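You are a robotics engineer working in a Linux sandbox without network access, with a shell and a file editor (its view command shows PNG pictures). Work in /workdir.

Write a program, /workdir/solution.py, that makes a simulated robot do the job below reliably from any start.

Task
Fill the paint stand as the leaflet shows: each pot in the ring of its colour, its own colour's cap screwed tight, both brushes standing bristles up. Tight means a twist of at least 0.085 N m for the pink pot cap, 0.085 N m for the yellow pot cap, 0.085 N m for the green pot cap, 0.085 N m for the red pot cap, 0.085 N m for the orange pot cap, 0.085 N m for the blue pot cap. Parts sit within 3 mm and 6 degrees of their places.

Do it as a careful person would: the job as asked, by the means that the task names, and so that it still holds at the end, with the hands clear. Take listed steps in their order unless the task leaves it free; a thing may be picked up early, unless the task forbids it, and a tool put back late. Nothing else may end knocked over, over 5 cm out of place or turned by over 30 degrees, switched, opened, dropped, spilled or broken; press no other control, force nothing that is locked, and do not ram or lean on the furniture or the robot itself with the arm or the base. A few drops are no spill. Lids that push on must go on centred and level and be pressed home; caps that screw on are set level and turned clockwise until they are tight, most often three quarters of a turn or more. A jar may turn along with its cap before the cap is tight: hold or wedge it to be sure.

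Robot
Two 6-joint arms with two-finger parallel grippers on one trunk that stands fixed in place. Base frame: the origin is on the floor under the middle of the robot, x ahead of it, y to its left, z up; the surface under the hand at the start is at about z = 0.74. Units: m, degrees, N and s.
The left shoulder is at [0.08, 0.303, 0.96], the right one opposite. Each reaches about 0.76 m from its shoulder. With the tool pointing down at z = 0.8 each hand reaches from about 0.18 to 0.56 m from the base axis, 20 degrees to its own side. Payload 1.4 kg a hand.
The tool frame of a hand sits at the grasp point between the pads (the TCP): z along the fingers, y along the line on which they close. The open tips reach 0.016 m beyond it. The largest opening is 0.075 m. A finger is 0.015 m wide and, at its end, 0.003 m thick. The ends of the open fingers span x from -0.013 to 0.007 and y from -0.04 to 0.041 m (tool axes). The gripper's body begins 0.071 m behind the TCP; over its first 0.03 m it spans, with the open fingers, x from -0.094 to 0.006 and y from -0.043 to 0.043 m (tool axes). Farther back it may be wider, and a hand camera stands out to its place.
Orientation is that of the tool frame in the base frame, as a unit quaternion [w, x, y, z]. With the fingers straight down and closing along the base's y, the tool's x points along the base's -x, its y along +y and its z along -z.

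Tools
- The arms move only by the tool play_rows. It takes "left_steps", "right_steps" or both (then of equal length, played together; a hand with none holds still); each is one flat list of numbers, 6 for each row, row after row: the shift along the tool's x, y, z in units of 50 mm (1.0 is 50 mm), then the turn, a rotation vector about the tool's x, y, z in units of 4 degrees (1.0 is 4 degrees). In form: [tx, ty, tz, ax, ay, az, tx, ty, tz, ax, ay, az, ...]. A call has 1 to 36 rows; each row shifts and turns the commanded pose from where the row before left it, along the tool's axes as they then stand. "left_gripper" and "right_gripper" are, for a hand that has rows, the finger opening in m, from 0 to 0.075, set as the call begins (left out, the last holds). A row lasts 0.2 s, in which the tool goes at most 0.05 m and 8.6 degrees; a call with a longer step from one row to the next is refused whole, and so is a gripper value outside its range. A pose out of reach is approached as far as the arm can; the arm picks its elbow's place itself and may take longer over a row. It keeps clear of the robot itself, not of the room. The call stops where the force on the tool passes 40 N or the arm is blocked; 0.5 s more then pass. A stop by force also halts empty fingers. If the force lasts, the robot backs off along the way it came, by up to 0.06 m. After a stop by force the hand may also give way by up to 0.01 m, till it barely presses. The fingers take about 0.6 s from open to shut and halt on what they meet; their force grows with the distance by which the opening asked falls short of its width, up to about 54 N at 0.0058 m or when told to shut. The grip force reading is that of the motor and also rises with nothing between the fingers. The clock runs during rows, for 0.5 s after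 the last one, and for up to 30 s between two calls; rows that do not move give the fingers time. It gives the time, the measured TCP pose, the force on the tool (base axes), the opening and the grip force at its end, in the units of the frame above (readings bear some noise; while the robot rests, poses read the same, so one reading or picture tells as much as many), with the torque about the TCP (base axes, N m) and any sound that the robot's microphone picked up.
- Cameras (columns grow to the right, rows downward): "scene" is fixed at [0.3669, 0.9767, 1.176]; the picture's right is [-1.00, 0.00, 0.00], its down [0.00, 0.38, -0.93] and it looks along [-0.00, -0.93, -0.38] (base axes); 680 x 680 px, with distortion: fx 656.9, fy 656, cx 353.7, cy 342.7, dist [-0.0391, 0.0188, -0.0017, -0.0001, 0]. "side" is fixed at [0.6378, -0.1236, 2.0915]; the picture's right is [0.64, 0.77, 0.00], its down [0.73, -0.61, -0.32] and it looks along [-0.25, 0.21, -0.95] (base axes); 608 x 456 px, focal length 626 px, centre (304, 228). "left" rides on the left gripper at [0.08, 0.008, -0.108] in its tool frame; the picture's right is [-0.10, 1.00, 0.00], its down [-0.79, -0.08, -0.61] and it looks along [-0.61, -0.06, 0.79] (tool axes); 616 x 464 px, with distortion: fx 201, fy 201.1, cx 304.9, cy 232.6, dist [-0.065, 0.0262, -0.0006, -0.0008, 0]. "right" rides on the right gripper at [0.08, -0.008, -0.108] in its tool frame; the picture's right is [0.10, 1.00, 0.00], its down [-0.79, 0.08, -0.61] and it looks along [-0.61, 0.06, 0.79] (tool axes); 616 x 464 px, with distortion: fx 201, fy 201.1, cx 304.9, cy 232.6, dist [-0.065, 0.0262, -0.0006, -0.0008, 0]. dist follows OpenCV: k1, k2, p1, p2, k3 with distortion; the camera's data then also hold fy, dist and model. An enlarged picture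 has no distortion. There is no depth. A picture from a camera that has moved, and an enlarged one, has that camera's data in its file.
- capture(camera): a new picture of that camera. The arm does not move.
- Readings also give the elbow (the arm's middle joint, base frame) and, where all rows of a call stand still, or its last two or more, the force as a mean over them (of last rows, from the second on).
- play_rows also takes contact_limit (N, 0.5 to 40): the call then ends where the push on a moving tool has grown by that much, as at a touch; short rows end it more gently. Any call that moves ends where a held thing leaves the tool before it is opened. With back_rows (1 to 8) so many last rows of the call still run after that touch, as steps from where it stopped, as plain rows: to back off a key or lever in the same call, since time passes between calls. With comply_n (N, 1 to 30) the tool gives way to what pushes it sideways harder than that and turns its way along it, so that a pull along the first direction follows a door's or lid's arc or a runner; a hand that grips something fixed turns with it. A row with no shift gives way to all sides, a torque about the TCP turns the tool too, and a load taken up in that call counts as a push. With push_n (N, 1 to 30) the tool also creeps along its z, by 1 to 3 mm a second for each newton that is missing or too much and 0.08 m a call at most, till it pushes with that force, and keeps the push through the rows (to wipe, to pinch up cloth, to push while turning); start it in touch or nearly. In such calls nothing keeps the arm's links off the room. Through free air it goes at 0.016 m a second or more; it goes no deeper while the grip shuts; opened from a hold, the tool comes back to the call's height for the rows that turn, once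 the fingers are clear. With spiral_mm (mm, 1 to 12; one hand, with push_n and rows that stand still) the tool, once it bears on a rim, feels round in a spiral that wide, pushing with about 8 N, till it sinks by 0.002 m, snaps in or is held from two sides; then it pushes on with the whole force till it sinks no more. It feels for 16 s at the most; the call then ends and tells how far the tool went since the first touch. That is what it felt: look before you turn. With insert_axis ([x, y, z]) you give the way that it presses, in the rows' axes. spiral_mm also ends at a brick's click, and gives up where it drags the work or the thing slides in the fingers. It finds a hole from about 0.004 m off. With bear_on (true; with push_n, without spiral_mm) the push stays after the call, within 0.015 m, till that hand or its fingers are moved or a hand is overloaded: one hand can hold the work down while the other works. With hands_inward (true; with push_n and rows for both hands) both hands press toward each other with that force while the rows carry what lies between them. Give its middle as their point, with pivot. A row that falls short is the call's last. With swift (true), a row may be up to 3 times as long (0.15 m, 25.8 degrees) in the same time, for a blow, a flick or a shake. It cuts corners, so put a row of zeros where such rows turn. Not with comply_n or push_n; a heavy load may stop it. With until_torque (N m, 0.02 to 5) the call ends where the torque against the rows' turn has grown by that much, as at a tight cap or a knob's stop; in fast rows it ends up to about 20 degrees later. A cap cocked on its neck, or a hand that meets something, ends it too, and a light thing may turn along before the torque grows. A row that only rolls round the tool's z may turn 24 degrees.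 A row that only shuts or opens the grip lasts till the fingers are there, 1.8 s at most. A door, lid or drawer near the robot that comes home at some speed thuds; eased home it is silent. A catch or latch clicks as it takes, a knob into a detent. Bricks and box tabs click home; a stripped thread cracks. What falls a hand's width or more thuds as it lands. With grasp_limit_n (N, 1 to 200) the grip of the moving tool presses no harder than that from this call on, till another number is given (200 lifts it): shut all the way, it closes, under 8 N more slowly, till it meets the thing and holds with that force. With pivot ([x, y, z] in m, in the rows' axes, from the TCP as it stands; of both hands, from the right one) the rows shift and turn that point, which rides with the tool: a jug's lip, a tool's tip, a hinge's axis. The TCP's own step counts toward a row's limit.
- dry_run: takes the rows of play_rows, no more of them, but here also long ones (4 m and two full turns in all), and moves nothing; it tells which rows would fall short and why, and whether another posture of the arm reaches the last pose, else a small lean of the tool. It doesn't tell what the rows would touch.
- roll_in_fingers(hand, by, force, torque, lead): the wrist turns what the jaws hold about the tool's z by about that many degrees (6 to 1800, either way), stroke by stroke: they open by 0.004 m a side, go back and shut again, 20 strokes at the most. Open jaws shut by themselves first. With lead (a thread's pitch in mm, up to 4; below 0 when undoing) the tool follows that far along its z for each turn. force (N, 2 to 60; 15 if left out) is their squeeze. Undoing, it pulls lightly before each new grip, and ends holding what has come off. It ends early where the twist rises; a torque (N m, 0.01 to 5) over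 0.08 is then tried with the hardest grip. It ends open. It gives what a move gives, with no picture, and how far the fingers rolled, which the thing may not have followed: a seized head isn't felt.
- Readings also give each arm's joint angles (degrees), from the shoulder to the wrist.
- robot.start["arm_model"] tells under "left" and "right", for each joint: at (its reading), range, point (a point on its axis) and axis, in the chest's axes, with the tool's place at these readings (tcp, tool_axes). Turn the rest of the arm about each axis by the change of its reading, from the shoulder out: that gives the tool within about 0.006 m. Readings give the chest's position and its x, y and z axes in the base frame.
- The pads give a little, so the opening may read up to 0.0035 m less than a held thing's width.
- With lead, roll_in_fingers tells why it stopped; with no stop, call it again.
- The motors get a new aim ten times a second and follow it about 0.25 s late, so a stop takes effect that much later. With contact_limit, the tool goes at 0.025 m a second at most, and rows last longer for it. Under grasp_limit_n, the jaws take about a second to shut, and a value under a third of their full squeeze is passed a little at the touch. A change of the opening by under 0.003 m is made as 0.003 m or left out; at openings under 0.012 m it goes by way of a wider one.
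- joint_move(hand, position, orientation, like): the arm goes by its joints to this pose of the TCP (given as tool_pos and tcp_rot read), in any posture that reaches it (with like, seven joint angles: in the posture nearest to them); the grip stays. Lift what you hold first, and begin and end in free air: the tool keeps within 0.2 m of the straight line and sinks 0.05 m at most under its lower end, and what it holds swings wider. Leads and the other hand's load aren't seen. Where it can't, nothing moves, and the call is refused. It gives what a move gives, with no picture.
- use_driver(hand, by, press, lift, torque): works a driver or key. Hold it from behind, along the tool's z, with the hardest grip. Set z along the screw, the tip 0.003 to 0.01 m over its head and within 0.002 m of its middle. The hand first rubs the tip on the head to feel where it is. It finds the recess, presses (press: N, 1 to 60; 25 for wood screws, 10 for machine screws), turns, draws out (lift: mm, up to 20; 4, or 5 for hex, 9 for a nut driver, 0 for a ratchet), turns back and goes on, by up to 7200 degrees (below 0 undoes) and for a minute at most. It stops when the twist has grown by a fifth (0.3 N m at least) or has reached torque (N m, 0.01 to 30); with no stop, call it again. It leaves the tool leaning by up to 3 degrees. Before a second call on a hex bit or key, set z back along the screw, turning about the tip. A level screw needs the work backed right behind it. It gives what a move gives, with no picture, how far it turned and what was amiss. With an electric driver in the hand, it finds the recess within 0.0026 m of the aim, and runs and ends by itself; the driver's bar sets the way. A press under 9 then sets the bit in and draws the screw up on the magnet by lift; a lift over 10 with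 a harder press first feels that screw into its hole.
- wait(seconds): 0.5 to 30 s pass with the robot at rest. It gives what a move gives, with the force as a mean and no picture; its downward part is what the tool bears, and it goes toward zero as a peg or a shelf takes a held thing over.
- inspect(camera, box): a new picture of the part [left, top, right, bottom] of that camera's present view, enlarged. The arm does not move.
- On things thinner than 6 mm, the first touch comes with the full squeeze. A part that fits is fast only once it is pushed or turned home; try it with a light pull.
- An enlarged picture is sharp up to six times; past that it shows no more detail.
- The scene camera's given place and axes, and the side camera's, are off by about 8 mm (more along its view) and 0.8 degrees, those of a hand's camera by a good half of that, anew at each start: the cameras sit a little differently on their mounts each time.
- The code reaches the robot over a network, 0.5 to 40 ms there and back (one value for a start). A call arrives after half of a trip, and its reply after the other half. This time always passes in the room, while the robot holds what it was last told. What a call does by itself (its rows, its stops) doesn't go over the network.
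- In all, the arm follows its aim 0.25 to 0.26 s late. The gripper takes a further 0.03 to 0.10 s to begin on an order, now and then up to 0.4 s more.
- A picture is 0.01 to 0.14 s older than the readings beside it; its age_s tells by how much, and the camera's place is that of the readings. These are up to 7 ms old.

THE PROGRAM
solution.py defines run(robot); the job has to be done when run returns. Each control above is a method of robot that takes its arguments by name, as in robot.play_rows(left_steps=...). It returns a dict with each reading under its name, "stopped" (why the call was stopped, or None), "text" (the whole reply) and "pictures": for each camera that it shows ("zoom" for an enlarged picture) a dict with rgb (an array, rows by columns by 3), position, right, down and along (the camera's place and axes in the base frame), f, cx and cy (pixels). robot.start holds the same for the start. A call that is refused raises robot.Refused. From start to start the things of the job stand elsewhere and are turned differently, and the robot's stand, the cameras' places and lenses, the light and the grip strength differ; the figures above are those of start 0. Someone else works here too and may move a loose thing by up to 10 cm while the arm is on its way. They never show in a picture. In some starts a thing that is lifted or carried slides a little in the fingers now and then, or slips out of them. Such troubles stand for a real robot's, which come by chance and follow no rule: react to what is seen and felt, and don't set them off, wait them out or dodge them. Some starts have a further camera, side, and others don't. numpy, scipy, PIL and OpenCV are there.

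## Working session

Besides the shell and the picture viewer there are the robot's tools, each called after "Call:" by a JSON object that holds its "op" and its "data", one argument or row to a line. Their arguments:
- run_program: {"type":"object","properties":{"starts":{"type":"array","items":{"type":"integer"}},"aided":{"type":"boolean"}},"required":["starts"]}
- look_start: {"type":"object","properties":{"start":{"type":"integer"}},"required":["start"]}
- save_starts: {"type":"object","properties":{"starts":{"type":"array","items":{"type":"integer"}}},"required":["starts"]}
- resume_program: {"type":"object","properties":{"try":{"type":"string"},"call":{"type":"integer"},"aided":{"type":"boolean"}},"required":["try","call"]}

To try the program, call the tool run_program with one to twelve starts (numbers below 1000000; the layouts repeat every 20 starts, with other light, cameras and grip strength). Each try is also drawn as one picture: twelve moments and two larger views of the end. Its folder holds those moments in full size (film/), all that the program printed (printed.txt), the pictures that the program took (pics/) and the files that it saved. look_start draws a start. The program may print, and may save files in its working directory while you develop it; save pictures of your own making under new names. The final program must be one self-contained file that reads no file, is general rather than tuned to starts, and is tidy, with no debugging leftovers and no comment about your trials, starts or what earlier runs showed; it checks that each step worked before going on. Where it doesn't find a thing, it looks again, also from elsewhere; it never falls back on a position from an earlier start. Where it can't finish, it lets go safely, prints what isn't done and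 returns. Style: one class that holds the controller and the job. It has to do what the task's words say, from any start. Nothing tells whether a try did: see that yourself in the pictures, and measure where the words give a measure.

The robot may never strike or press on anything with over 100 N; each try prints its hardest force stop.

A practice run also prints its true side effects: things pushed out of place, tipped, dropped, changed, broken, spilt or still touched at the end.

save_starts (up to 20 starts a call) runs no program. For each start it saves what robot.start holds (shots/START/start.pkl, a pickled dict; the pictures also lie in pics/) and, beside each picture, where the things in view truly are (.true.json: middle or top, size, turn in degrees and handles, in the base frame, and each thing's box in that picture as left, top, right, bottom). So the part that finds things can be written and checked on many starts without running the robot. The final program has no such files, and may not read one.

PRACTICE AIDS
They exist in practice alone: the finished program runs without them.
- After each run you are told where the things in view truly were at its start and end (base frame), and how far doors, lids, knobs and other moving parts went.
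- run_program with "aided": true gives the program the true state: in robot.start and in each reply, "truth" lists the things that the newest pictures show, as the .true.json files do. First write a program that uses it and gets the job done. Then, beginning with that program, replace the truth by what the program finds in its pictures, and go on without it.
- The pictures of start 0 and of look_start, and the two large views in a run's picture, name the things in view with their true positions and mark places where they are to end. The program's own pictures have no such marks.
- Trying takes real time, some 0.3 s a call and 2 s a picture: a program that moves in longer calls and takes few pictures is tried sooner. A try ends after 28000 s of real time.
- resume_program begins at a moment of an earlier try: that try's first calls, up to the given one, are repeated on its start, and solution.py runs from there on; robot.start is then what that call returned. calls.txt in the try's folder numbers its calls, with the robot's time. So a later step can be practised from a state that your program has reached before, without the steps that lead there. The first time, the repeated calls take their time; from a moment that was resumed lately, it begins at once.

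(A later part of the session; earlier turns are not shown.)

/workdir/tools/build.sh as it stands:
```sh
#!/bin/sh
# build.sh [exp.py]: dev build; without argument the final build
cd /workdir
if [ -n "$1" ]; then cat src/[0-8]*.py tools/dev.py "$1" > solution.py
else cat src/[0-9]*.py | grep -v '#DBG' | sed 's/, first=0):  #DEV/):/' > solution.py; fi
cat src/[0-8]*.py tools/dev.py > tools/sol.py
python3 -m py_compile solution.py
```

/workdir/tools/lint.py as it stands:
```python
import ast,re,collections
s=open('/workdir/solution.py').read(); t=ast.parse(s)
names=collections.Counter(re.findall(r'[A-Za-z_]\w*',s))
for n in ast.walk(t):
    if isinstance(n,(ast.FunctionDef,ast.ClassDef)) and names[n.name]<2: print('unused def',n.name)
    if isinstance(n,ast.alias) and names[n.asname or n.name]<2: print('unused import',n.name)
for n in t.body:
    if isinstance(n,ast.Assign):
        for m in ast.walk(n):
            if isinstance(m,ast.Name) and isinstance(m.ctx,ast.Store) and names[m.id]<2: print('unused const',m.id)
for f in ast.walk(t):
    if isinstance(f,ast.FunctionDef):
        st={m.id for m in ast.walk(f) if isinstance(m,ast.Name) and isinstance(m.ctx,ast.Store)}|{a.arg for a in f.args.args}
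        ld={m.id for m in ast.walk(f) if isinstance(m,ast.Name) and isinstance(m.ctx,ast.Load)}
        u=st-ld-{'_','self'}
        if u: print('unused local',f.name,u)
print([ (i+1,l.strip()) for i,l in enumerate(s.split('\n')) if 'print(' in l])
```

```bash
cd /workdir; tools/build.sh; python3 tools/lint.py; grep -n 'DBG\|DEV' solution.py; awk 'length>120' solution.py; wc -l solution.py; cp solution.py ck/solution_v6.py; rm -rf ck/src_v6; cp -r src ck/src_v6; sed -n 1,330p solution.py
```

```text
unused def run
unused def __init__
[(1743, 'print(f"Setback: {trouble}")'), (1784, 'print(f"Not done: {\', \'.join(undone)}." if undone else "The paint stand is filled.")')]
1788 solution.py
"""Fills the paint stand in the leaflet's order: six pots, six caps, two brushes."""
from itertools import product
from types import SimpleNamespace

import cv2
import numpy as np
from scipy.linalg import block_diag
from scipy.ndimage import gaussian_filter1d
from scipy.optimize import differential_evolution, least_squares, linear_sum_assignment, minimize
from scipy.spatial.transform import Rotation

DEG = np.pi / 180
MM = 0.001
UP = np.array([0.0, 0.0, 1.0])
NO_FORCE = np.zeros(3)
HANDS = ("left", "right")
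Setback = RuntimeError  # raised where a step did not work and has to be tried again

# The arms. Joints: base, shoulder, elbow, wrist pitch, wrist yaw, roll.
BASE = {"left": np.array([0.06, 0.3, 0.96]), "right": np.array([0.06, -0.3, 0.96])}
SHOULDER, UPPER_ARM, FOREARM, WRIST = 0.02, 0.264, np.array([0.245, 0.0, 0.06]), 0.074
WRIST_TO_TCP = np.array([-0.044, 0.0, -0.1663])
TOOL_DOWN = np.diag([-1.0, 1.0, -1.0])
JOINT_RANGE = np.array([[-148, 148], [-88, 118], [14, 175], [-88, 88], [-88, 88], [-118, 118]]) * DEG
JOINT_LAG = np.array([0.25, 0.55, 0.35, 0.25, 0.38, 0.28]) * DEG
LEAST_ELBOW = 38 * DEG
BEAM_X, BEAM_Z = 0.175, 0.86
STIFFNESS = np.array([80.0, 80.0, 80.0, 10.0, 10.0, 10.0])
ARM_DOUBT = np.r_[np.array([0.5, 1.5, 1.5, 1.5, 1.5, 1.5, 0, 0.1, 0.3, 0.3, 0.3, 0]) * DEG,
                  [4 * MM] * 3, DEG, DEG, 2 * DEG]
BACKLASH = np.r_[[0.07 * DEG] * 6, [0] * 6, [0.3 * MM] * 3, [0] * 3]

# The hands, in the tool's frame. Balls (x, y, z, radius) cover them; a finger's y counts from its pad.
TIP_CORNER = np.array([5.0, 1.5, 16.0]) * MM
PAD = np.array([-1.0, 0.0, 11.0]) * MM
FINGER_BALLS = np.array([[2, 2, 13, 3], [-4, 2, 13, 3], [1, 3, 3, 5], [-9, 3, 2, 5], [0, 5, -10, 7],
                         [-15, 5, -10, 7], [-2, 7, -25, 9], [-28, 7, -25, 9], [-5, 12, -48, 14],
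                         [-50, 9, -45, 13], [-90, 9, -50, 13]]) * MM
BODY_BALLS = np.array([[85, 0, -115, 19], [50, 0, -115, 12], [15, 0, -115, 12], [-15, 0, -85, 25],
                       [-80, 0, -85, 28], [-44, 0, -130, 35]]) * MM

# The stand, in its own frame: the origin is the middle of its top.
TRAY_Z, TRAY_RIM_Z, STAND_Z = 0.745, 0.76, 0.774
STAND_HALF = np.array([0.145, 0.075])
STAND_DOUBT, STAND_CREEP = np.array([0.05, 0.05, 0.3]), np.array([0.1 * MM, 0.1 * MM, 0.03 * DEG])
WELLS = {"green": (0.064, 0.034), "yellow": (0.0, 0.034), "pink": (-0.064, 0.034),
         "blue": (0.064, -0.034), "orange": (0.0, -0.034), "red": (-0.064, -0.034)}
BRUSH_HOLES = ((0.122, 0.034), (-0.122, 0.034))
FREE_CORNERS = ((0.118, -0.042), (-0.118, -0.042))
RING_OUTER, RING_INNER, HOLE_RADIUS = 24.55 * MM, 18.1 * MM, 7.65 * MM
RING_HUE = {"pink": 47, "yellow": -87, "green": -162, "red": 10, "orange": -37, "blue": 114}

# The parts are round. Heights on them count from the middle of their foot.
LENGTH = {"pot": 0.036, "cap": 0.012, "brush": 0.136}
RADIUS = {"pot": 0.016, "cap": 0.016, "brush": 0.007}
OPENING = {"pot": 0.048, "cap": 0.046, "brush": 0.032}
SEAT = {"pot": -0.013, "cap": 0.014, "brush": -0.027}
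RIM, THREAD_START, PITCH = 0.023, 0.017, 0.0025
BUTT_GRIP, HANDLE_GRIP, HANDLE_END, FERRULE_GRIP = 0.02, 0.045, 0.09, 0.098
BRUSH_BITE, BRUSH_REST_Z = 0.004, 0.762

# How the hands work. An approach is the turn and tilt that a hand prefers; each setback brings on the next.
# A lookout is a distance from the arm's base, a turn inward and a tilt.
GRIP_FORCE = {"pot": 30, "cap": 30, "brush": 50}
PRESS_FORCE, WEDGE_FORCE = 26, 10
TIGHT, ROLL_FRICTION, LEAST_TURN, MOST_TURN = 0.085, 0.03, 450 * DEG, 900 * DEG
HOVER = 0.05 * UP
HOOK_TILT, HOOK_OFFSET = 5 * DEG, 3 * MM
APPROACHES = np.array([[0, 15], [30, 25], [-30, 8], [-30, 25], [30, 8], [55, 15], [-55, 15]]) * DEG
LOOKOUTS = ((0.25, 0, -8), (0.42, 0, 10), (0.42, 30, 10), (0.26, 35, -8), (0.49, 5, 25), (0.49, 35, 25),
            (0.38, -30, 10), (0.34, 65, 5))

# Each paint's range of hues and least saturation, and the lines on each part that pictures are matched with:
# (radius, height, which half) for circles, (radius, from height, to height) for sides, in millimetres.
PAINTS = {"green": (-175, -115, 0.3), "yellow": (-105, -73, 0.62), "orange": (-73, -22, 0.58), "red": (-22, 15, 0.42),
          "pink": (15, 43, 0.4), "purple": (38, 75, 0.3), "blue": (85, 140, 0.27)}
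WOOD = np.array([0.18, -0.29])
CIRCLES = {"pot": ((14.35, 35.5, "far"), (16.1, 19.05, "near"), (15.7, 4.55, "near")),
           "cap": ((11.3, 12.0, "whole"), (14.95, 11.5, "far"), (15.6, 0.3, "near")),
           "brush": ((5.4, 0.0, "near"), (6.2, 89.6, "band"))}
SIDES = {"pot": (14.35, 34, 35), "cap": (15.68, 1, 9), "brush": (6.8, 4, 72)}
ROUGHLY, WIDELY = (10, 10, 6), (20, 20, 20)
REACHES = np.array([10, 6, 3, 1.5, 0.8]) * MM

# A fallen pot or cap is matched as a cylinder of this radius and half length. Its surface has three zones, with
# borders that count along its profile from the edge of its foot, and with shares of paint, black, white and other.
CYLINDERS = {"pot": (0.0143, 0.017), "cap": (0.0157, 0.006)}
BORDERS = {"pot": (0.003, 0.0175), "cap": (-0.0017, 0.0164)}
SHARES = {"pot": ((0.7, 0.07, 0.15, 0.08), (0.35, 0.15, 0.42, 0.08), (0.87, 0.03, 0.06, 0.04)),
          "cap": ((0.7, 0.12, 0.08, 0.1), (0.02, 0.85, 0.07, 0.06), (0.45, 0.08, 0.42, 0.05))}
LEANS = ((0, 63 * DEG), (80 * DEG, 100 * DEG), (170 * DEG, np.pi))
LEVEL = np.cos(12 * DEG)


# ---------------------------------------------------------------- geometry

def rot_x(a):
    c, s = np.cos(a), np.sin(a)
    return np.array([[1, 0, 0], [0, c, -s], [0, s, c]])


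def rot_y(a):
    c, s = np.cos(a), np.sin(a)
    return np.array([[c, 0, s], [0, 1, 0], [-s, 0, c]])


def rot_z(a):
    c, s = np.cos(a), np.sin(a)
    return np.array([[c, -s, 0], [s, c, 0], [0, 0, 1]])


def rot(vector):
    return cv2.Rodrigues(np.asarray(vector, float))[0]


def rotvec(matrix):
    return Rotation.from_matrix(matrix).as_rotvec()


def norm(v):
    return np.linalg.norm(v, axis=-1)


def unit(v):
    return v / (norm(v)[..., None] + 1e-12)


def wrap(angle):
    return (angle + np.pi) % (2 * np.pi) - np.pi


def align(a, b):
    """The smallest rotation that takes the direction a to the direction b."""
    axis = np.cross(a, b)
    return rot(unit(axis) * np.arctan2(norm(axis), a @ b))


def tool(heading, tilt):
    """Fingers closing level, facing along heading, tilted forward from straight down."""
    return rot_z(heading) @ rot_y(-tilt) @ TOOL_DOWN


def grasp_pose(foot, axis, height, tilt, heading):
    """The tool's pose with the pads at this height on a part, tilted from the part's axis."""
    R = align(UP, axis) @ tool(heading, tilt) if axis[2] > -0.9 else align(-UP, axis) @ tool(heading, tilt - np.pi)
    return foot + height * axis - R @ PAD, R


def grasps(kind):
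    """The grasps that suit a kind of part: the pads' height on it and the tool's tilt."""
    if kind == "brush":
        return [(FERRULE_GRIP, tilt) for tilt in np.arange(45, 76, 5) * DEG]
    lowest = 0.016 if kind == "pot" else 0.001
    return [(lowest + 0.005 * np.cos(tilt) + 0.007 * np.sin(tilt), tilt) for tilt in np.arange(0, 56, 5) * DEG]


def grasps_from_above(part):
    """The grasps that take a part as it lies, to pass it on."""
    lean = np.arccos(part.axis[2])
    heights = {"pot": (0.009, 0.015)[int(lean < LEANS[0][1]):], "cap": (0.005,),
               "brush": (HANDLE_GRIP, FERRULE_GRIP, BUTT_GRIP)}
    return list(product(heights[part.kind], np.add.outer([lean, -lean], np.arange(-10, 41, 5) * DEG).ravel()))


def level_headings(axis, near):
    """The headings at which the fingers close level on a part with this axis, the nearest first."""
    if abs(axis[2]) > LEVEL:
        headings = near + np.arange(-180, 180, 10) * DEG
    else:
        headings = np.arctan2(axis[1], axis[0]) + np.array([0, np.pi])
    return sorted(headings, key=lambda heading: abs(wrap(heading - near)))


def facing(direction):
    return np.array([np.cos(direction), np.sin(direction), 0.0])


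def other(hand):
    return HANDS[1 - HANDS.index(hand)]


def bearing(hand, point):
    return np.arctan2(point[1] - BASE[hand][1], point[0] - BASE[hand][0])


def forward(hand, q):
    """The tool's place and axes, with a point on each joint's axis and that axis."""
    turret = rot_z(q[0])
    shoulder = BASE[hand] + turret[:, 0] * SHOULDER
    elbow = shoulder + (turret @ rot_y(q[1]))[:, 2] * UPPER_ARM
    knuckle = elbow + turret @ rot_y(q[1] + q[2] - np.pi / 2) @ FOREARM
    pitched = turret @ rot_y(q[1] + q[2] + q[3] - np.pi)
    wrist = knuckle - pitched[:, 2] * WRIST
    flange = pitched @ rot_x(q[4]) @ rot_z(q[5])
    points = np.array([BASE[hand], shoulder, elbow, knuckle, wrist, wrist])
    axes = np.array([UP, turret[:, 1], turret[:, 1], turret[:, 1], pitched[:, 0], flange[:, 2]])
    return wrist + flange @ WRIST_TO_TCP, flange @ TOOL_DOWN, points, axes


def jacobian(hand, q, offset=np.zeros(3)):
    """How the joints move and turn a point that rides with the tool."""
    p, R, points, axes = forward(hand, q)
    return np.vstack([np.cross(axes, p + R @ offset - points).T, axes.T])


def spring(hand, q, force):
    """How far the joints have to be commanded beyond q for the pads to press with this force."""
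    return jacobian(hand, q, PAD)[:3].T @ force / STIFFNESS


def inverse(hand, p, R, margin=0.0):
    """The joint angles for a tool pose, or None where the arm cannot take it."""
    flange = R @ TOOL_DOWN
    w = p - flange @ WRIST_TO_TCP - BASE[hand]
    turret = np.arctan2(w[1], w[0])
    n = rot_z(-turret) @ flange
    pitch = np.arctan2(n[0, 2], n[2, 2])
    out, up = np.hypot(w[0], w[1]) + WRIST * np.sin(pitch) - SHOULDER, w[2] + WRIST * np.cos(pitch)
    fore = np.hypot(FOREARM[0], FOREARM[2])
    cosine = (out ** 2 + up ** 2 - UPPER_ARM ** 2 - fore ** 2) / (2 * UPPER_ARM * fore)
    if abs(cosine) > 1:
        return None
    bend = np.arccos(cosine)
    shoulder = np.arctan2(out, up) - np.arctan2(fore * np.sin(bend), UPPER_ARM + fore * cosine)
    elbow = bend + np.arctan2(FOREARM[2], FOREARM[0])
    q = np.array([turret, shoulder, elbow, pitch + np.pi - shoulder - elbow,
                  -np.arcsin(np.clip(n[1, 2], -1, 1)), np.arctan2(n[1, 0], n[1, 1])])
    inside = (q > JOINT_RANGE[:, 0] + margin) & (q < JOINT_RANGE[:, 1] - margin)
    return q if inside.all() else None


def joint_steps(hand, start, end):
    """Even steps from one set of joint angles to another, one for each row."""
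    way = norm(forward(hand, end)[0] - forward(hand, start)[0])
    count = int(np.ceil(max(way / 0.03, np.abs(end - start).max() / (6 * DEG)) - 0.02))
    return [start + (end - start) * (step + 1) / count for step in range(count)]


def weight_torques(hand, q):
    """Roughly what the arm's weight asks of each joint, less its usual value (N m)."""
    _, R, points, axes = forward(hand, q)
    centres = np.vstack([(points[1:4] + points[2:5]) / 2, points[4] + R[:, 2] * 0.06])
    moments = np.cross(centres[None] - points[:, None], -9.8 * UP) @ axes[:, :, None]
    masses = np.array([[0, 0, 0, 0], [1.2, 1, 0.45, 1], [0, 1, 0.45, 1], [0, 0, 0.45, 1],
                       [0, 0, 0, 1], [0, 0, 0, 0]])
    return (masses * moments[..., 0]).sum(1) - [0, 9.5, 5, 0.4, 0, 0]


def bent_pose(hand, q, errors):
    """Where the fingers truly are, given joint zeros, sag and a fixed offset of the hand."""
    p, R = forward(hand, q + errors[:6] + errors[6:12] * weight_torques(hand, q))[:2]
    return p + R @ errors[12:15], R @ rot(errors[15:18])


def hand_balls(p, R, opening):
    """Balls that cover both fingers and then the rest of the hand."""
    finger = FINGER_BALLS + [0, opening / 2, 0, 0]
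    balls = np.vstack([finger, finger * [1, -1, 1, 1], BODY_BALLS])
    return np.c_[p + balls[:, :3] @ R.T, balls[:, 3]]


def arm_balls(hand, q):
    """Balls that cover an open hand and its arm from the elbow on."""
    p, R, points, _ = forward(hand, q)
    centres = np.vstack([np.linspace(points[2], points[3], 6), points[4]])
    return np.vstack([hand_balls(p, R, 0.075), np.c_[centres, np.full(7, 0.05)]])


def gap_between(balls, others):
    return (norm(balls[:, None, :3] - others[:, :3]) - balls[:, None, 3] - others[:, 3]).min()


def gaps_to_beam(balls):
    return norm(np.maximum(balls[:, [0, 2]] - [BEAM_X, BEAM_Z], 0)) - balls[:, 3]


def make_part(kind, colour, place):
    """A part's record. It lies at foot and axis, or sits at held_foot and held_axis in the frame of a hand.

    home is its place in the stand's frame, and spot is where it is there, once it has been put in.
    onward are the stages left on its way home, and tried the heights of the grasps that did not serve.
    moves counts how often it was found to lie otherwise, and misses how often it was not seen in its place."""
    return SimpleNamespace(kind=kind, colour=colour, name=f"{colour} {kind}", home=np.r_[place, SEAT[kind]],
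                           foot=None, axis=UP, hand=None, held_foot=None, held_axis=None,
                           lean=2 * DEG, onward=[], tried=[], spot=None, moves=0, misses=0,
                           tight=kind != "cap", done=False)


def distance_to_part(points, kind, foot, axis):
    along = (points - foot) @ axis
    beside = norm(points - foot - along[:, None] * axis) - RADIUS[kind]
    beyond = np.abs(along - LENGTH[kind] / 2) - LENGTH[kind] / 2
    return np.hypot(np.maximum(beside, 0), np.maximum(beyond, 0))


def read_pose(reply, hand):
    w, x, y, z = reply[hand + "_tcp_rot"]
    return np.array(reply[hand + "_tool_pos"], float), Rotation.from_quat([x, y, z, w]).as_matrix()


def read_joints(reply, hand):
    """The joint readings, sharpened by the finer reading of the tool's pose."""
    q = (np.array(reply[hand + "_joint angles"])[[0, 1, 3, 4, 5, 6]] - [0, 0, 0, 0, 90, 0]) * DEG
    q *= [-1, 1, 1, 1, 1, 1] if hand == "left" else [1, 1, 1, 1, -1, -1]
    (p, R), (p0, R0) = read_pose(reply, hand), forward(hand, q)[:2]
    weights = np.repeat([1 / (0.08 * MM), 1 / (0.06 * DEG)], 3)
    rows = np.vstack([jacobian(hand, q) * weights[:, None], np.eye(6) / (0.035 * DEG)])
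    misses = np.r_[np.r_[p - p0, rotvec(R @ R0.T)] * weights, np.zeros(6)]
    return q + np.linalg.lstsq(rows, misses, rcond=None)[0]


# ---------------------------------------------------------------- pictures

def make_view(picture, p, R, cast):
    """A picture with its lens, its colour cast and the best known place and axes of its camera."""
    return SimpleNamespace(rgb=picture["rgb"].astype(np.float32), p=p, R=R, cast=cast,
                           f=np.array([picture["f"], picture.get("fy", picture["f"])]),
                           centre=np.array([picture["cx"], picture["cy"]]) - 0.5,
                           dist=np.array(picture.get("dist", np.zeros(5)))[:4])


def pixels(view, points):
    """Pixels of points that are given in the camera's frame."""
    depth = np.maximum(points[..., 2], 1e-3)
    x, y = np.clip(points[..., 0] / depth, -4, 4), np.clip(points[..., 1] / depth, -4, 4)
    k1, k2, p1, p2 = view.dist
    r2 = x * x + y * y
    gain = 1 + k1 * r2 + k2 * r2 * r2
    return np.stack([x * gain + 2 * p1 * x * y + p2 * (r2 + 2 * x * x),
                     y * gain + p1 * (r2 + 2 * y * y) + 2 * p2 * x * y], -1) * view.f + view.centre
```

```bash
cd /workdir; cmp solution.py ck/solution_v6.py && echo same; sed -n 1130,1460p solution.py
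```

```text
same
        else:
            found = self.measure(part.hand, part, np.r_[foot[:2], resting_z], axis, (3, 3, 0.05))
        if found is not None:
            self.set_held(part, *found)
        return found is not None

    def set_held(self, part, foot, axis):
        p, R = self.pose(part.hand)
        part.held_foot, part.held_axis = (foot - p) @ R, axis @ R

    def watch(self, brush):
        """Takes the free hand to where it sees a held brush from the side; tells whether it sees the stand there."""
        hand, foot = other(brush.hand), self.on_stand(brush.home, 0)
        line = unit((foot - self.camera(brush.hand)[0]) * [1, 1, 0])
        busy, places = arm_balls(brush.hand, self.joints(brush.hand)), []
        for turn, distance in product(np.arange(-80, 81, 10) * DEG, (0.22, 0.28, 0.34, 0.4)):
            heading = bearing(hand, foot) + turn
            R, eye = tool(heading, np.arctan2(distance, 0.2) - 16 * DEG), foot - distance * facing(heading) + 0.2 * UP
            p = eye - R @ self.mount[hand][0]
            q, across = self.joints_for(hand, p, R, 12 * DEG), norm(np.cross(line, facing(heading)))
            if q is not None and q[2] > LEAST_ELBOW and across > 0.5 and eye[0] > BEAM_X:
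                if gap_between(busy, arm_balls(hand, q)) > 0.045:
                    places.append((across - distance - 0.15 * abs(turn), p, R))
        if places:
            self.travel(hand, *max(places, key=lambda place: place[0])[1:])
        return bool(places) and self.sight(hand, brush.home, rough=True) and self.sight(hand, brush.home)

    def measure_across(self, brush, watched):
        """Sees how a brush over its hole sits in the fingers. Its own hand's camera tells little of its distance,
        so its line of sight is crossed with that of the watching hand."""
        self.sight(brush.hand, brush.home)
        if not self.measure_held(brush):
            raise Setback(f"the {brush.name} is not seen well in the fingers")
        (foot, axis), watcher = self.held_pose(brush.hand), other(brush.hand)
        found = self.measure(watcher, brush, foot, axis, (5, 5, 5), 5 * DEG) if watched else None
        if found is not None:
            eye, plane = self.camera(brush.hand)[0], np.cross(found[0] - self.camera(watcher)[0], found[1])
            height = HANDLE_END * (foot[2] < STAND_Z)
            ray = foot + height * axis - eye
            crossed = unit(np.cross(plane, np.cross(ray, axis)))
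            crossed, share = crossed * np.sign(crossed @ axis), ((found[0] - eye) @ plane) / (ray @ plane)
            if abs(share - 1) < 0.1 and crossed @ axis > LEVEL:
                self.set_held(brush, eye + share * ray - height * crossed, crossed)

    # ------------------------------------------------------------ finding

    def lookouts(self, hand):
        """Takes a hand from one place with a wide view to the next, and gives its heading at each."""
        for radius, turn, tilt in LOOKOUTS:
            heading = -np.sign(BASE[hand][1]) * (turn * DEG - abs(self.approach[0]) / 3)
            self.travel(hand, BASE[hand] + radius * facing(heading) - 0.02 * UP, tool(heading, tilt * DEG))
            yield heading

    def find_stand(self):
        """Looks round till the stand's rings are seen, and then at them with each free hand from several sides."""
        free = [hand for hand in HANDS if not self.load(hand)]
        state, doubt = self.state, block_diag(self.doubt[:36, :36], np.diag(STAND_DOUBT ** 2))
        for hand in HANDS:
            if not self.parked[hand]:
                self.park(hand)
        for hand in free:
            for _ in self.lookouts(hand):
                score, place = spot_stand(self.look(hand))
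                if score > 1.2:
                    self.state, self.doubt = np.r_[state[:36], place], doubt
                    self.stand_found = self.sight(hand, rough=True)
                    if self.stand_found and all(map(self.study_stand, sorted(free, key=lambda each: each != hand))):
                        return
                    self.state, self.stand_found = state, False
        raise Setback("the stand is not found")

    def study_stand(self, hand):
        seen, toward = 0, bearing(hand, self.stand()[0])
        for turn, tilt, height in ((0, 15, 0.13), (45, 25, 0.1), (-45, 25, 0.1), (0, 38, 0.1), (20, 5, 0.12)):
            R = tool(toward + turn * DEG, tilt * DEG)
            for back in np.arange(0.03, 0.3, 0.01):
                p = self.on_stand((0, 0), height) - back * facing(toward)
                if self.joints_for(hand, p, R, 24 * DEG) is not None:
                    self.travel(hand, p, R)
                    seen += self.sight(hand, rough=True)
                    break
        return seen >= 2

    def notice(self, hand, centre, half, wanted=None):
        """Notes the loose parts that an enlarged picture of a place shows, and gives them.
        A wanted pot or cap that is neither among them nor where it stood is looked for in any posture."""
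        view, noticed = self.look(hand, centre + half * circle(8)), []
        fallen = wanted and wanted.kind != "brush" and wanted.foot is not None and wanted.axis[2] < LEVEL
        loose = [part for part in self.parts if not part.hand and part.spot is None and not (fallen and part is wanted)]
        matches = []
        for kind, floor in product(("pot", "cap"), (TRAY_Z, STAND_Z)[:1 + self.over_stand(centre, half)]):
            parts = [part for part in loose if part.kind == kind]
            found = spot_upright(view, kind, [part.colour for part in parts], floor, centre, half)
            matches += [(*found[part.colour], part) for part in parts]
        for score, foot, part in sorted(matches, key=lambda match: -match[0]):
            alone = all(seen is not part and norm(seen.foot - foot) > 0.025 for seen in noticed)
            if score > 0.6 and alone and self.over_stand(foot) == (foot[2] > TRAY_RIM_Z):
                if stands_at(view, part, foot):
                    part.foot, part.axis = foot, UP
                    noticed.append(part)
        if wanted and wanted.kind != "brush" and not any(seen is wanted for seen in noticed):
            unmoved = wanted.foot is not None and not fallen and stands_at(view, wanted, wanted.foot)
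            if unmoved or self.notice_fallen(view, wanted, centre, half):
                noticed.append(wanted)
        brushes = [part for part in loose if part.kind == "brush"]
        found = spot_brushes(view, BRUSH_REST_Z, centre, half + 0.05)
        ways = [[0.03 if part.foot is None else norm(part.foot - foot + HANDLE_GRIP * (part.axis - axis))
                 for part in brushes] for foot, axis in found]
        for row, column in zip(*linear_sum_assignment(np.reshape(ways, (len(found), len(brushes))))):
            brushes[column].foot, brushes[column].axis = found[row]
            noticed.append(brushes[column])
        return noticed

    def notice_fallen(self, view, part, centre, half):
        """Matches a pot or cap in any posture with the largest patches of its paint; tells whether it is found."""
        grid, well = plan_view(view, STAND_Z + 0.01, centre, half, 2 * MM)[0], self.on_stand(part.home, 0)
        paint = colour_classes(view, grid, part.colour, well, part.kind == "cap") == 0
        share = cv2.GaussianBlur(paint.astype(np.float32), (0, 0), 4)
        peaks = (share == cv2.dilate(share, np.ones((17, 17)))) & (share > 0.15)
        best = (250, None, None)
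        for guess in grid[peaks][np.argsort(-share[peaks])][:3]:
            flatness = 30 if part.kind == "cap" or self.over_stand(guess) else 200
            if not self.over_stand(guess):
                ray = guess - view.p
                guess = view.p + ray * (TRAY_Z - 2 * MM + CYLINDERS[part.kind][1] - view.p[2]) / ray[2]
            best = max(best, fit_fallen(view, part.kind, part.colour, well, guess, flatness), key=lambda fit: fit[0])
        if best[1] is not None:
            part.foot, part.axis = best[1:]
        return best[1] is not None

    def search(self, hand, parts, wanted=None):
        """Looks round with a hand till the places of these parts are known."""
        for heading in self.lookouts(hand):
            ahead = np.r_[self.pose(hand)[0][:2], TRAY_Z] + 0.02 * facing(heading)
            for aside in (0, 0.14, -0.14):
                self.notice(hand, ahead + aside * facing(heading + np.pi / 2), 0.12, wanted)
                if all(part.foot is not None for part in parts):
                    return True
        return False

    # ------------------------------------------------------------ planning

    def stance(self, hand, part, foot, axis, grasp, swing=0.0):
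        """The cheapest way to stand at a part with this grasp (height, tilt): cost and heading.

        swing is how far the hand has to turn to either side there."""
        toward = bearing(hand, foot)
        best, (liked, tilt) = (np.inf, None), self.approach + [toward, 0]
        widest = (85 if abs(axis[2]) > LEVEL else 115) * DEG
        headings = [heading for heading in level_headings(axis, toward) if abs(wrap(heading - toward)) < widest]
        for heading in sorted(headings, key=lambda heading: abs(wrap(heading - liked))):
            fingers = grasp_pose(foot, axis, *grasp, heading)[1][:, 2]
            cost = abs(np.arctan2(fingers @ facing(heading), -fingers[2]) - tilt) / (12 * DEG)
            cost += abs(wrap(heading - liked)) / (40 * DEG)
            if cost > best[0]:
                continue
            elbow, gap = np.inf, np.inf
            if norm(foot - self.on_stand(part.home)) < 0.01:
                marks = self.marks_in_view(hand, *grasp_pose(foot + HOVER, axis, *grasp, heading))
                cost += (np.inf, 4, 2, 0)[min(marks, 3)]
            for turn, lift in ((0, 0), (0, 0.03), (0, 0.06)) + (((swing, 0), (-swing, 0)) if swing else ()):
                room = self.room(hand, part, *grasp_pose(foot + lift * UP, axis, *grasp, heading + turn))
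                elbow, gap = np.minimum((elbow, gap), room)
                if gap <= 0:
                    break
            else:
                # An arm that only just reaches fails if the grasp turns out a little steeper.
                cost += max(58 * DEG - elbow, 0) / (8 * DEG) + 3 * (elbow < LEAST_ELBOW + 8 * DEG)
                cost += max(0.014 - gap, 0) / (3 * MM)
                best = (cost, heading) if cost < best[0] else best
        return best

    def marks_in_view(self, hand, p, R):
        """How many of the stand's rings and holes a hand has to steer by in this pose."""
        (offset, axes), lens = self.mount[hand], self.lens[hand]
        marks = np.array([self.on_stand(mark, 0) for mark in (*WELLS.values(), *BRUSH_HOLES)])
        uv = pixels(lens, (marks - p - R @ offset) @ R @ axes)
        return (np.abs(uv - lens.centre) < lens.centre - 15).all(1).sum()

    def room(self, hand, part, p, R):
        """The elbow's bend and the open hand's clearance in a pose at a part; zeros if it is out of reach."""
        q = self.joints_for(hand, p, R, 8 * DEG)
        if q is None or q[2] < LEAST_ELBOW or (p + R @ self.mount[hand][0])[0] < BEAM_X + 0.01:
            return 0.0, 0.0
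        if part.kind == "cap" and part.spot is not None:
            # The pose that is commanded to press a cap lies far lower, and it too must be clear of the robot.
            pressed = forward(hand, q + spring(hand, q, -PRESS_FORCE * UP))[:2]
            if gaps_to_beam(hand_balls(*pressed, OPENING["cap"])).min() < 0:
                return 0.0, 0.0
        return q[2], self.clearance(hand, p, R, OPENING[part.kind], part)

    def stances(self, part, foot, axis, choice, swing=0.0):
        """Cost and heading for each hand and grasp that can work on a part at this place."""
        found = {(hand, grasp): self.stance(hand, part, foot, axis, grasp, swing) for hand in HANDS for grasp in choice}
        return {way: stance for way, stance in found.items() if stance[1] is not None}

    def home_stances(self, part, choice):
        return self.stances(part, self.on_stand(part.home), UP, choice, 15 * DEG * (part.kind == "cap"))

    def best_stance(self, part, choice, swing=0.0):
        """The best hand, grasp and heading to work on a part in its place."""
        ways = self.stances(part, self.on_stand(part.spot), UP, choice, swing)
        if not ways:
            raise Setback(f"no hand reaches the {part.name}")
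        (hand, grasp), (_, heading) = min(ways.items(), key=lambda way: way[1])
        return hand, grasp, heading

    def route(self, part):
        """The cheapest hand, grasp and heading to take a part with, and the stages on its way home:
        to be passed on to another grasp, or to be set down on a corner of the stand."""
        choice, upright = grasps(part.kind), part.axis[2] > LEVEL
        puts, takes = self.home_stances(part, choice), self.stances(part, part.foot, part.axis, choice)
        routes = [(takes[way][0] + puts[way][0], way, takes[way][1], []) for way in takes if way in puts]
        endings = [(cost, way, []) for way, (cost, _) in puts.items()]
        parked = upright and part.foot[2] > STAND_Z - 0.008 and routes
        if part.kind != "brush" and not parked and not any(route[0] < 5 for route in routes):
            for corner in (corner for corner in FREE_CORNERS if self.vacant(self.on_stand(corner, 0), part)):
                stops, stages = self.stances(part, self.on_stand(corner, 0), UP, choice), [("set down", corner)]
                rest = min([stops[way][0] + puts[way][0] for way in stops if way in puts], default=np.inf)
                endings += [(max(cost, rest) + 3, way, stages) for way, (cost, _) in stops.items()]
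                routes += [(max(takes[way][0] + stops[way][0], rest) + 3, way, takes[way][1], stages)
                           for way in takes if way in stops]
        if not upright:
            choice = grasps_from_above(part)
            for (hand, grasp), (cost, heading) in self.stances(part, part.foot, part.axis, choice).items():
                between = [("pass", (HANDLE_GRIP, 90 * DEG))] * (grasp[0] == FERRULE_GRIP)
                cost += 7 + 3 * len(between) + 6 * (grasp[0] == BUTT_GRIP)
                routes += [(cost + rest, (hand, grasp), heading, between + [("pass", way[1])] + stages)
                           for rest, way, stages in endings if (way[0] == hand) == bool(between)]
        routes = [(cost + 4 * part.tried.count(way[1][0]), way, *rest) for cost, way, *rest in routes if cost < np.inf]
        if not routes:
            part.foot = None
            raise Setback(f"no hand can bring the {part.name} to its place")
        cost, (hand, grasp), heading, onward = min(routes, key=lambda route: route[0])
        return hand, grasp, heading, onward

    def heading_at(self, part, foot, swing=0.0):
        """The best heading to bring a held part to this place with."""
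        heading = self.stance(part.hand, part, foot, UP, self.held_grasp(part), swing)[1]
        if heading is None:
            raise Setback(f"the {part.hand} hand cannot bring the {part.name} to {np.round(foot, 3)}")
        return heading

    # ------------------------------------------------------------ taking and putting

    def take(self, part):
        """Goes over a part, looks again and, if it still lies as it did, takes it."""
        foot, axis, (hand, grasp, heading, part.onward) = part.foot, part.axis, self.route(part)
        p, R = grasp_pose(foot, axis, *grasp, heading)
        self.travel(hand, p + 0.075 * UP, R)
        self.grip(hand, OPENING[part.kind])
        middle = foot + axis * [1, 1, 0] * 0.37 * LENGTH[part.kind]
        if not any(seen is part for half in (0.075, 0.14) for seen in self.notice(hand, middle, half, part)):
            if self.measure(hand, part, foot, axis, ROUGHLY) is None:
                part.foot = None
                raise Setback(f"the {part.name} is not where it was")
        heading = level_headings(part.axis, heading)[0]
        p, R = grasp_pose(part.foot, part.axis, *grasp, heading)
        if norm(part.foot - foot) > 0.015 or part.axis @ axis < np.cos(20 * DEG):
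            part.moves += 1
            if part.moves % 3 == 0:
                raise Setback(f"the {part.name} seems to lie otherwise at each look")
            return
        part.tried.append(grasp[0])
        if self.room(hand, part, p, R)[1] <= 0:
            raise Setback(f"there is no room to take the {part.name} from this side")
        if part.kind == "brush" or part.axis[2] > LEVEL:
            self.close_in(part, hand, grasp, heading, UP, (0.04 if part.kind == "pot" else 0.028, 0))
        else:
            # Every other time, a fallen pot is taken higher up, over a tray's rim that it may have rolled against.
            higher = 0.006 * (part.kind == "pot" and self.setbacks % 2 == 0)
            self.move(hand, [(p + 0.045 * UP, R, NO_FORCE)])
            self.reach(hand, p + higher * UP, R)
        self.clasp(part, hand)
        part.tried = []
        if part.axis[2] > LEVEL and not self.over_stand(part.foot):
            self.emptied.insert(0, part.foot)
        self.shift(hand, 0.045 * UP)
        if not self.measure_held(part):
            raise Setback(f"the {part.name} is not seen well in the fingers")

    def close_in(self, part, hand, grasp, heading, way, distances):
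        """Brings the open fingers round a part in steps, measuring its place before each."""
        for distance, slack in zip(distances, (WIDELY if part.hand else ROUGHLY, ROUGHLY)):
            found = self.measure(hand, part, part.foot, part.axis, slack, (4 if part.hand else 2) * DEG)
            if found is None:
                raise Setback(f"the {part.name} is not seen well")
            part.foot = found[0]
            if part.kind == "brush" or part.hand:
                part.axis = found[1]
                heading = heading if part.hand else level_headings(part.axis, heading)[0]
            p, R = grasp_pose(part.foot, part.axis, *grasp, heading)
            if part.kind == "brush":
                # It goes deeper into the fingers, the more so where there is nothing under it.
                p = p + BRUSH_BITE * (2 if part.hand else 1) * unit(R[:, 2] - (R[:, 2] @ part.axis) * part.axis)
            self.reach(hand, p + distance * way, R)

    def reach(self, hand, p, R):
        """Goes straight to a pose, and back again if something is in the way."""
        start = self.pose(hand)
        arrived = self.move(hand, [(p, R, NO_FORCE)])
        if not arrived or norm(self.pose(hand)[0] - p) > 9 * MM:
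            self.move(hand, [(*start, NO_FORCE)])
            raise Setback(f"something is in the way of the {hand} hand")

    def clasp(self, part, hand):
        """Shuts the fingers on a part and checks its width."""
        width = self.grip(hand, 0, GRIP_FORCE[part.kind])
        if not -(5 if part.kind == "brush" else 3.5) * MM < width - 2 * RADIUS[part.kind] < 1.5 * MM:
            self.grip(hand, OPENING[part.kind])
            raise Setback(f"the fingers did not shut on the {part.name}")
        part.hand = hand
        self.set_held(part, part.foot, part.axis)
        part.held_foot[1] = part.held_axis[1] = 0
        part.lean = (3 if part.kind != "brush" and part.axis[2] > LEVEL else 12) * DEG

    def let_go(self, part):
        """Opens the fingers and raises them; gives the hand."""
        hand = part.hand
        (part.foot, part.axis), part.hand = self.held_pose(hand), None
        if abs(part.axis[2]) > 0.9:
            part.axis = np.sign(part.axis[2]) * UP
        self.grip(hand, OPENING[part.kind])
        self.shift(hand, 0.045 * UP)
        return hand

    def set_down(self, part, corner):
        """Stands a pot or cap on a free corner of the stand, to be taken anew."""
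        heading = self.heading_at(part, self.on_stand(corner, 0))
        self.travel(part.hand, *self.carry_pose(part, self.on_stand(corner, 0.035), UP, heading))
        self.check_stand(part.hand)
```

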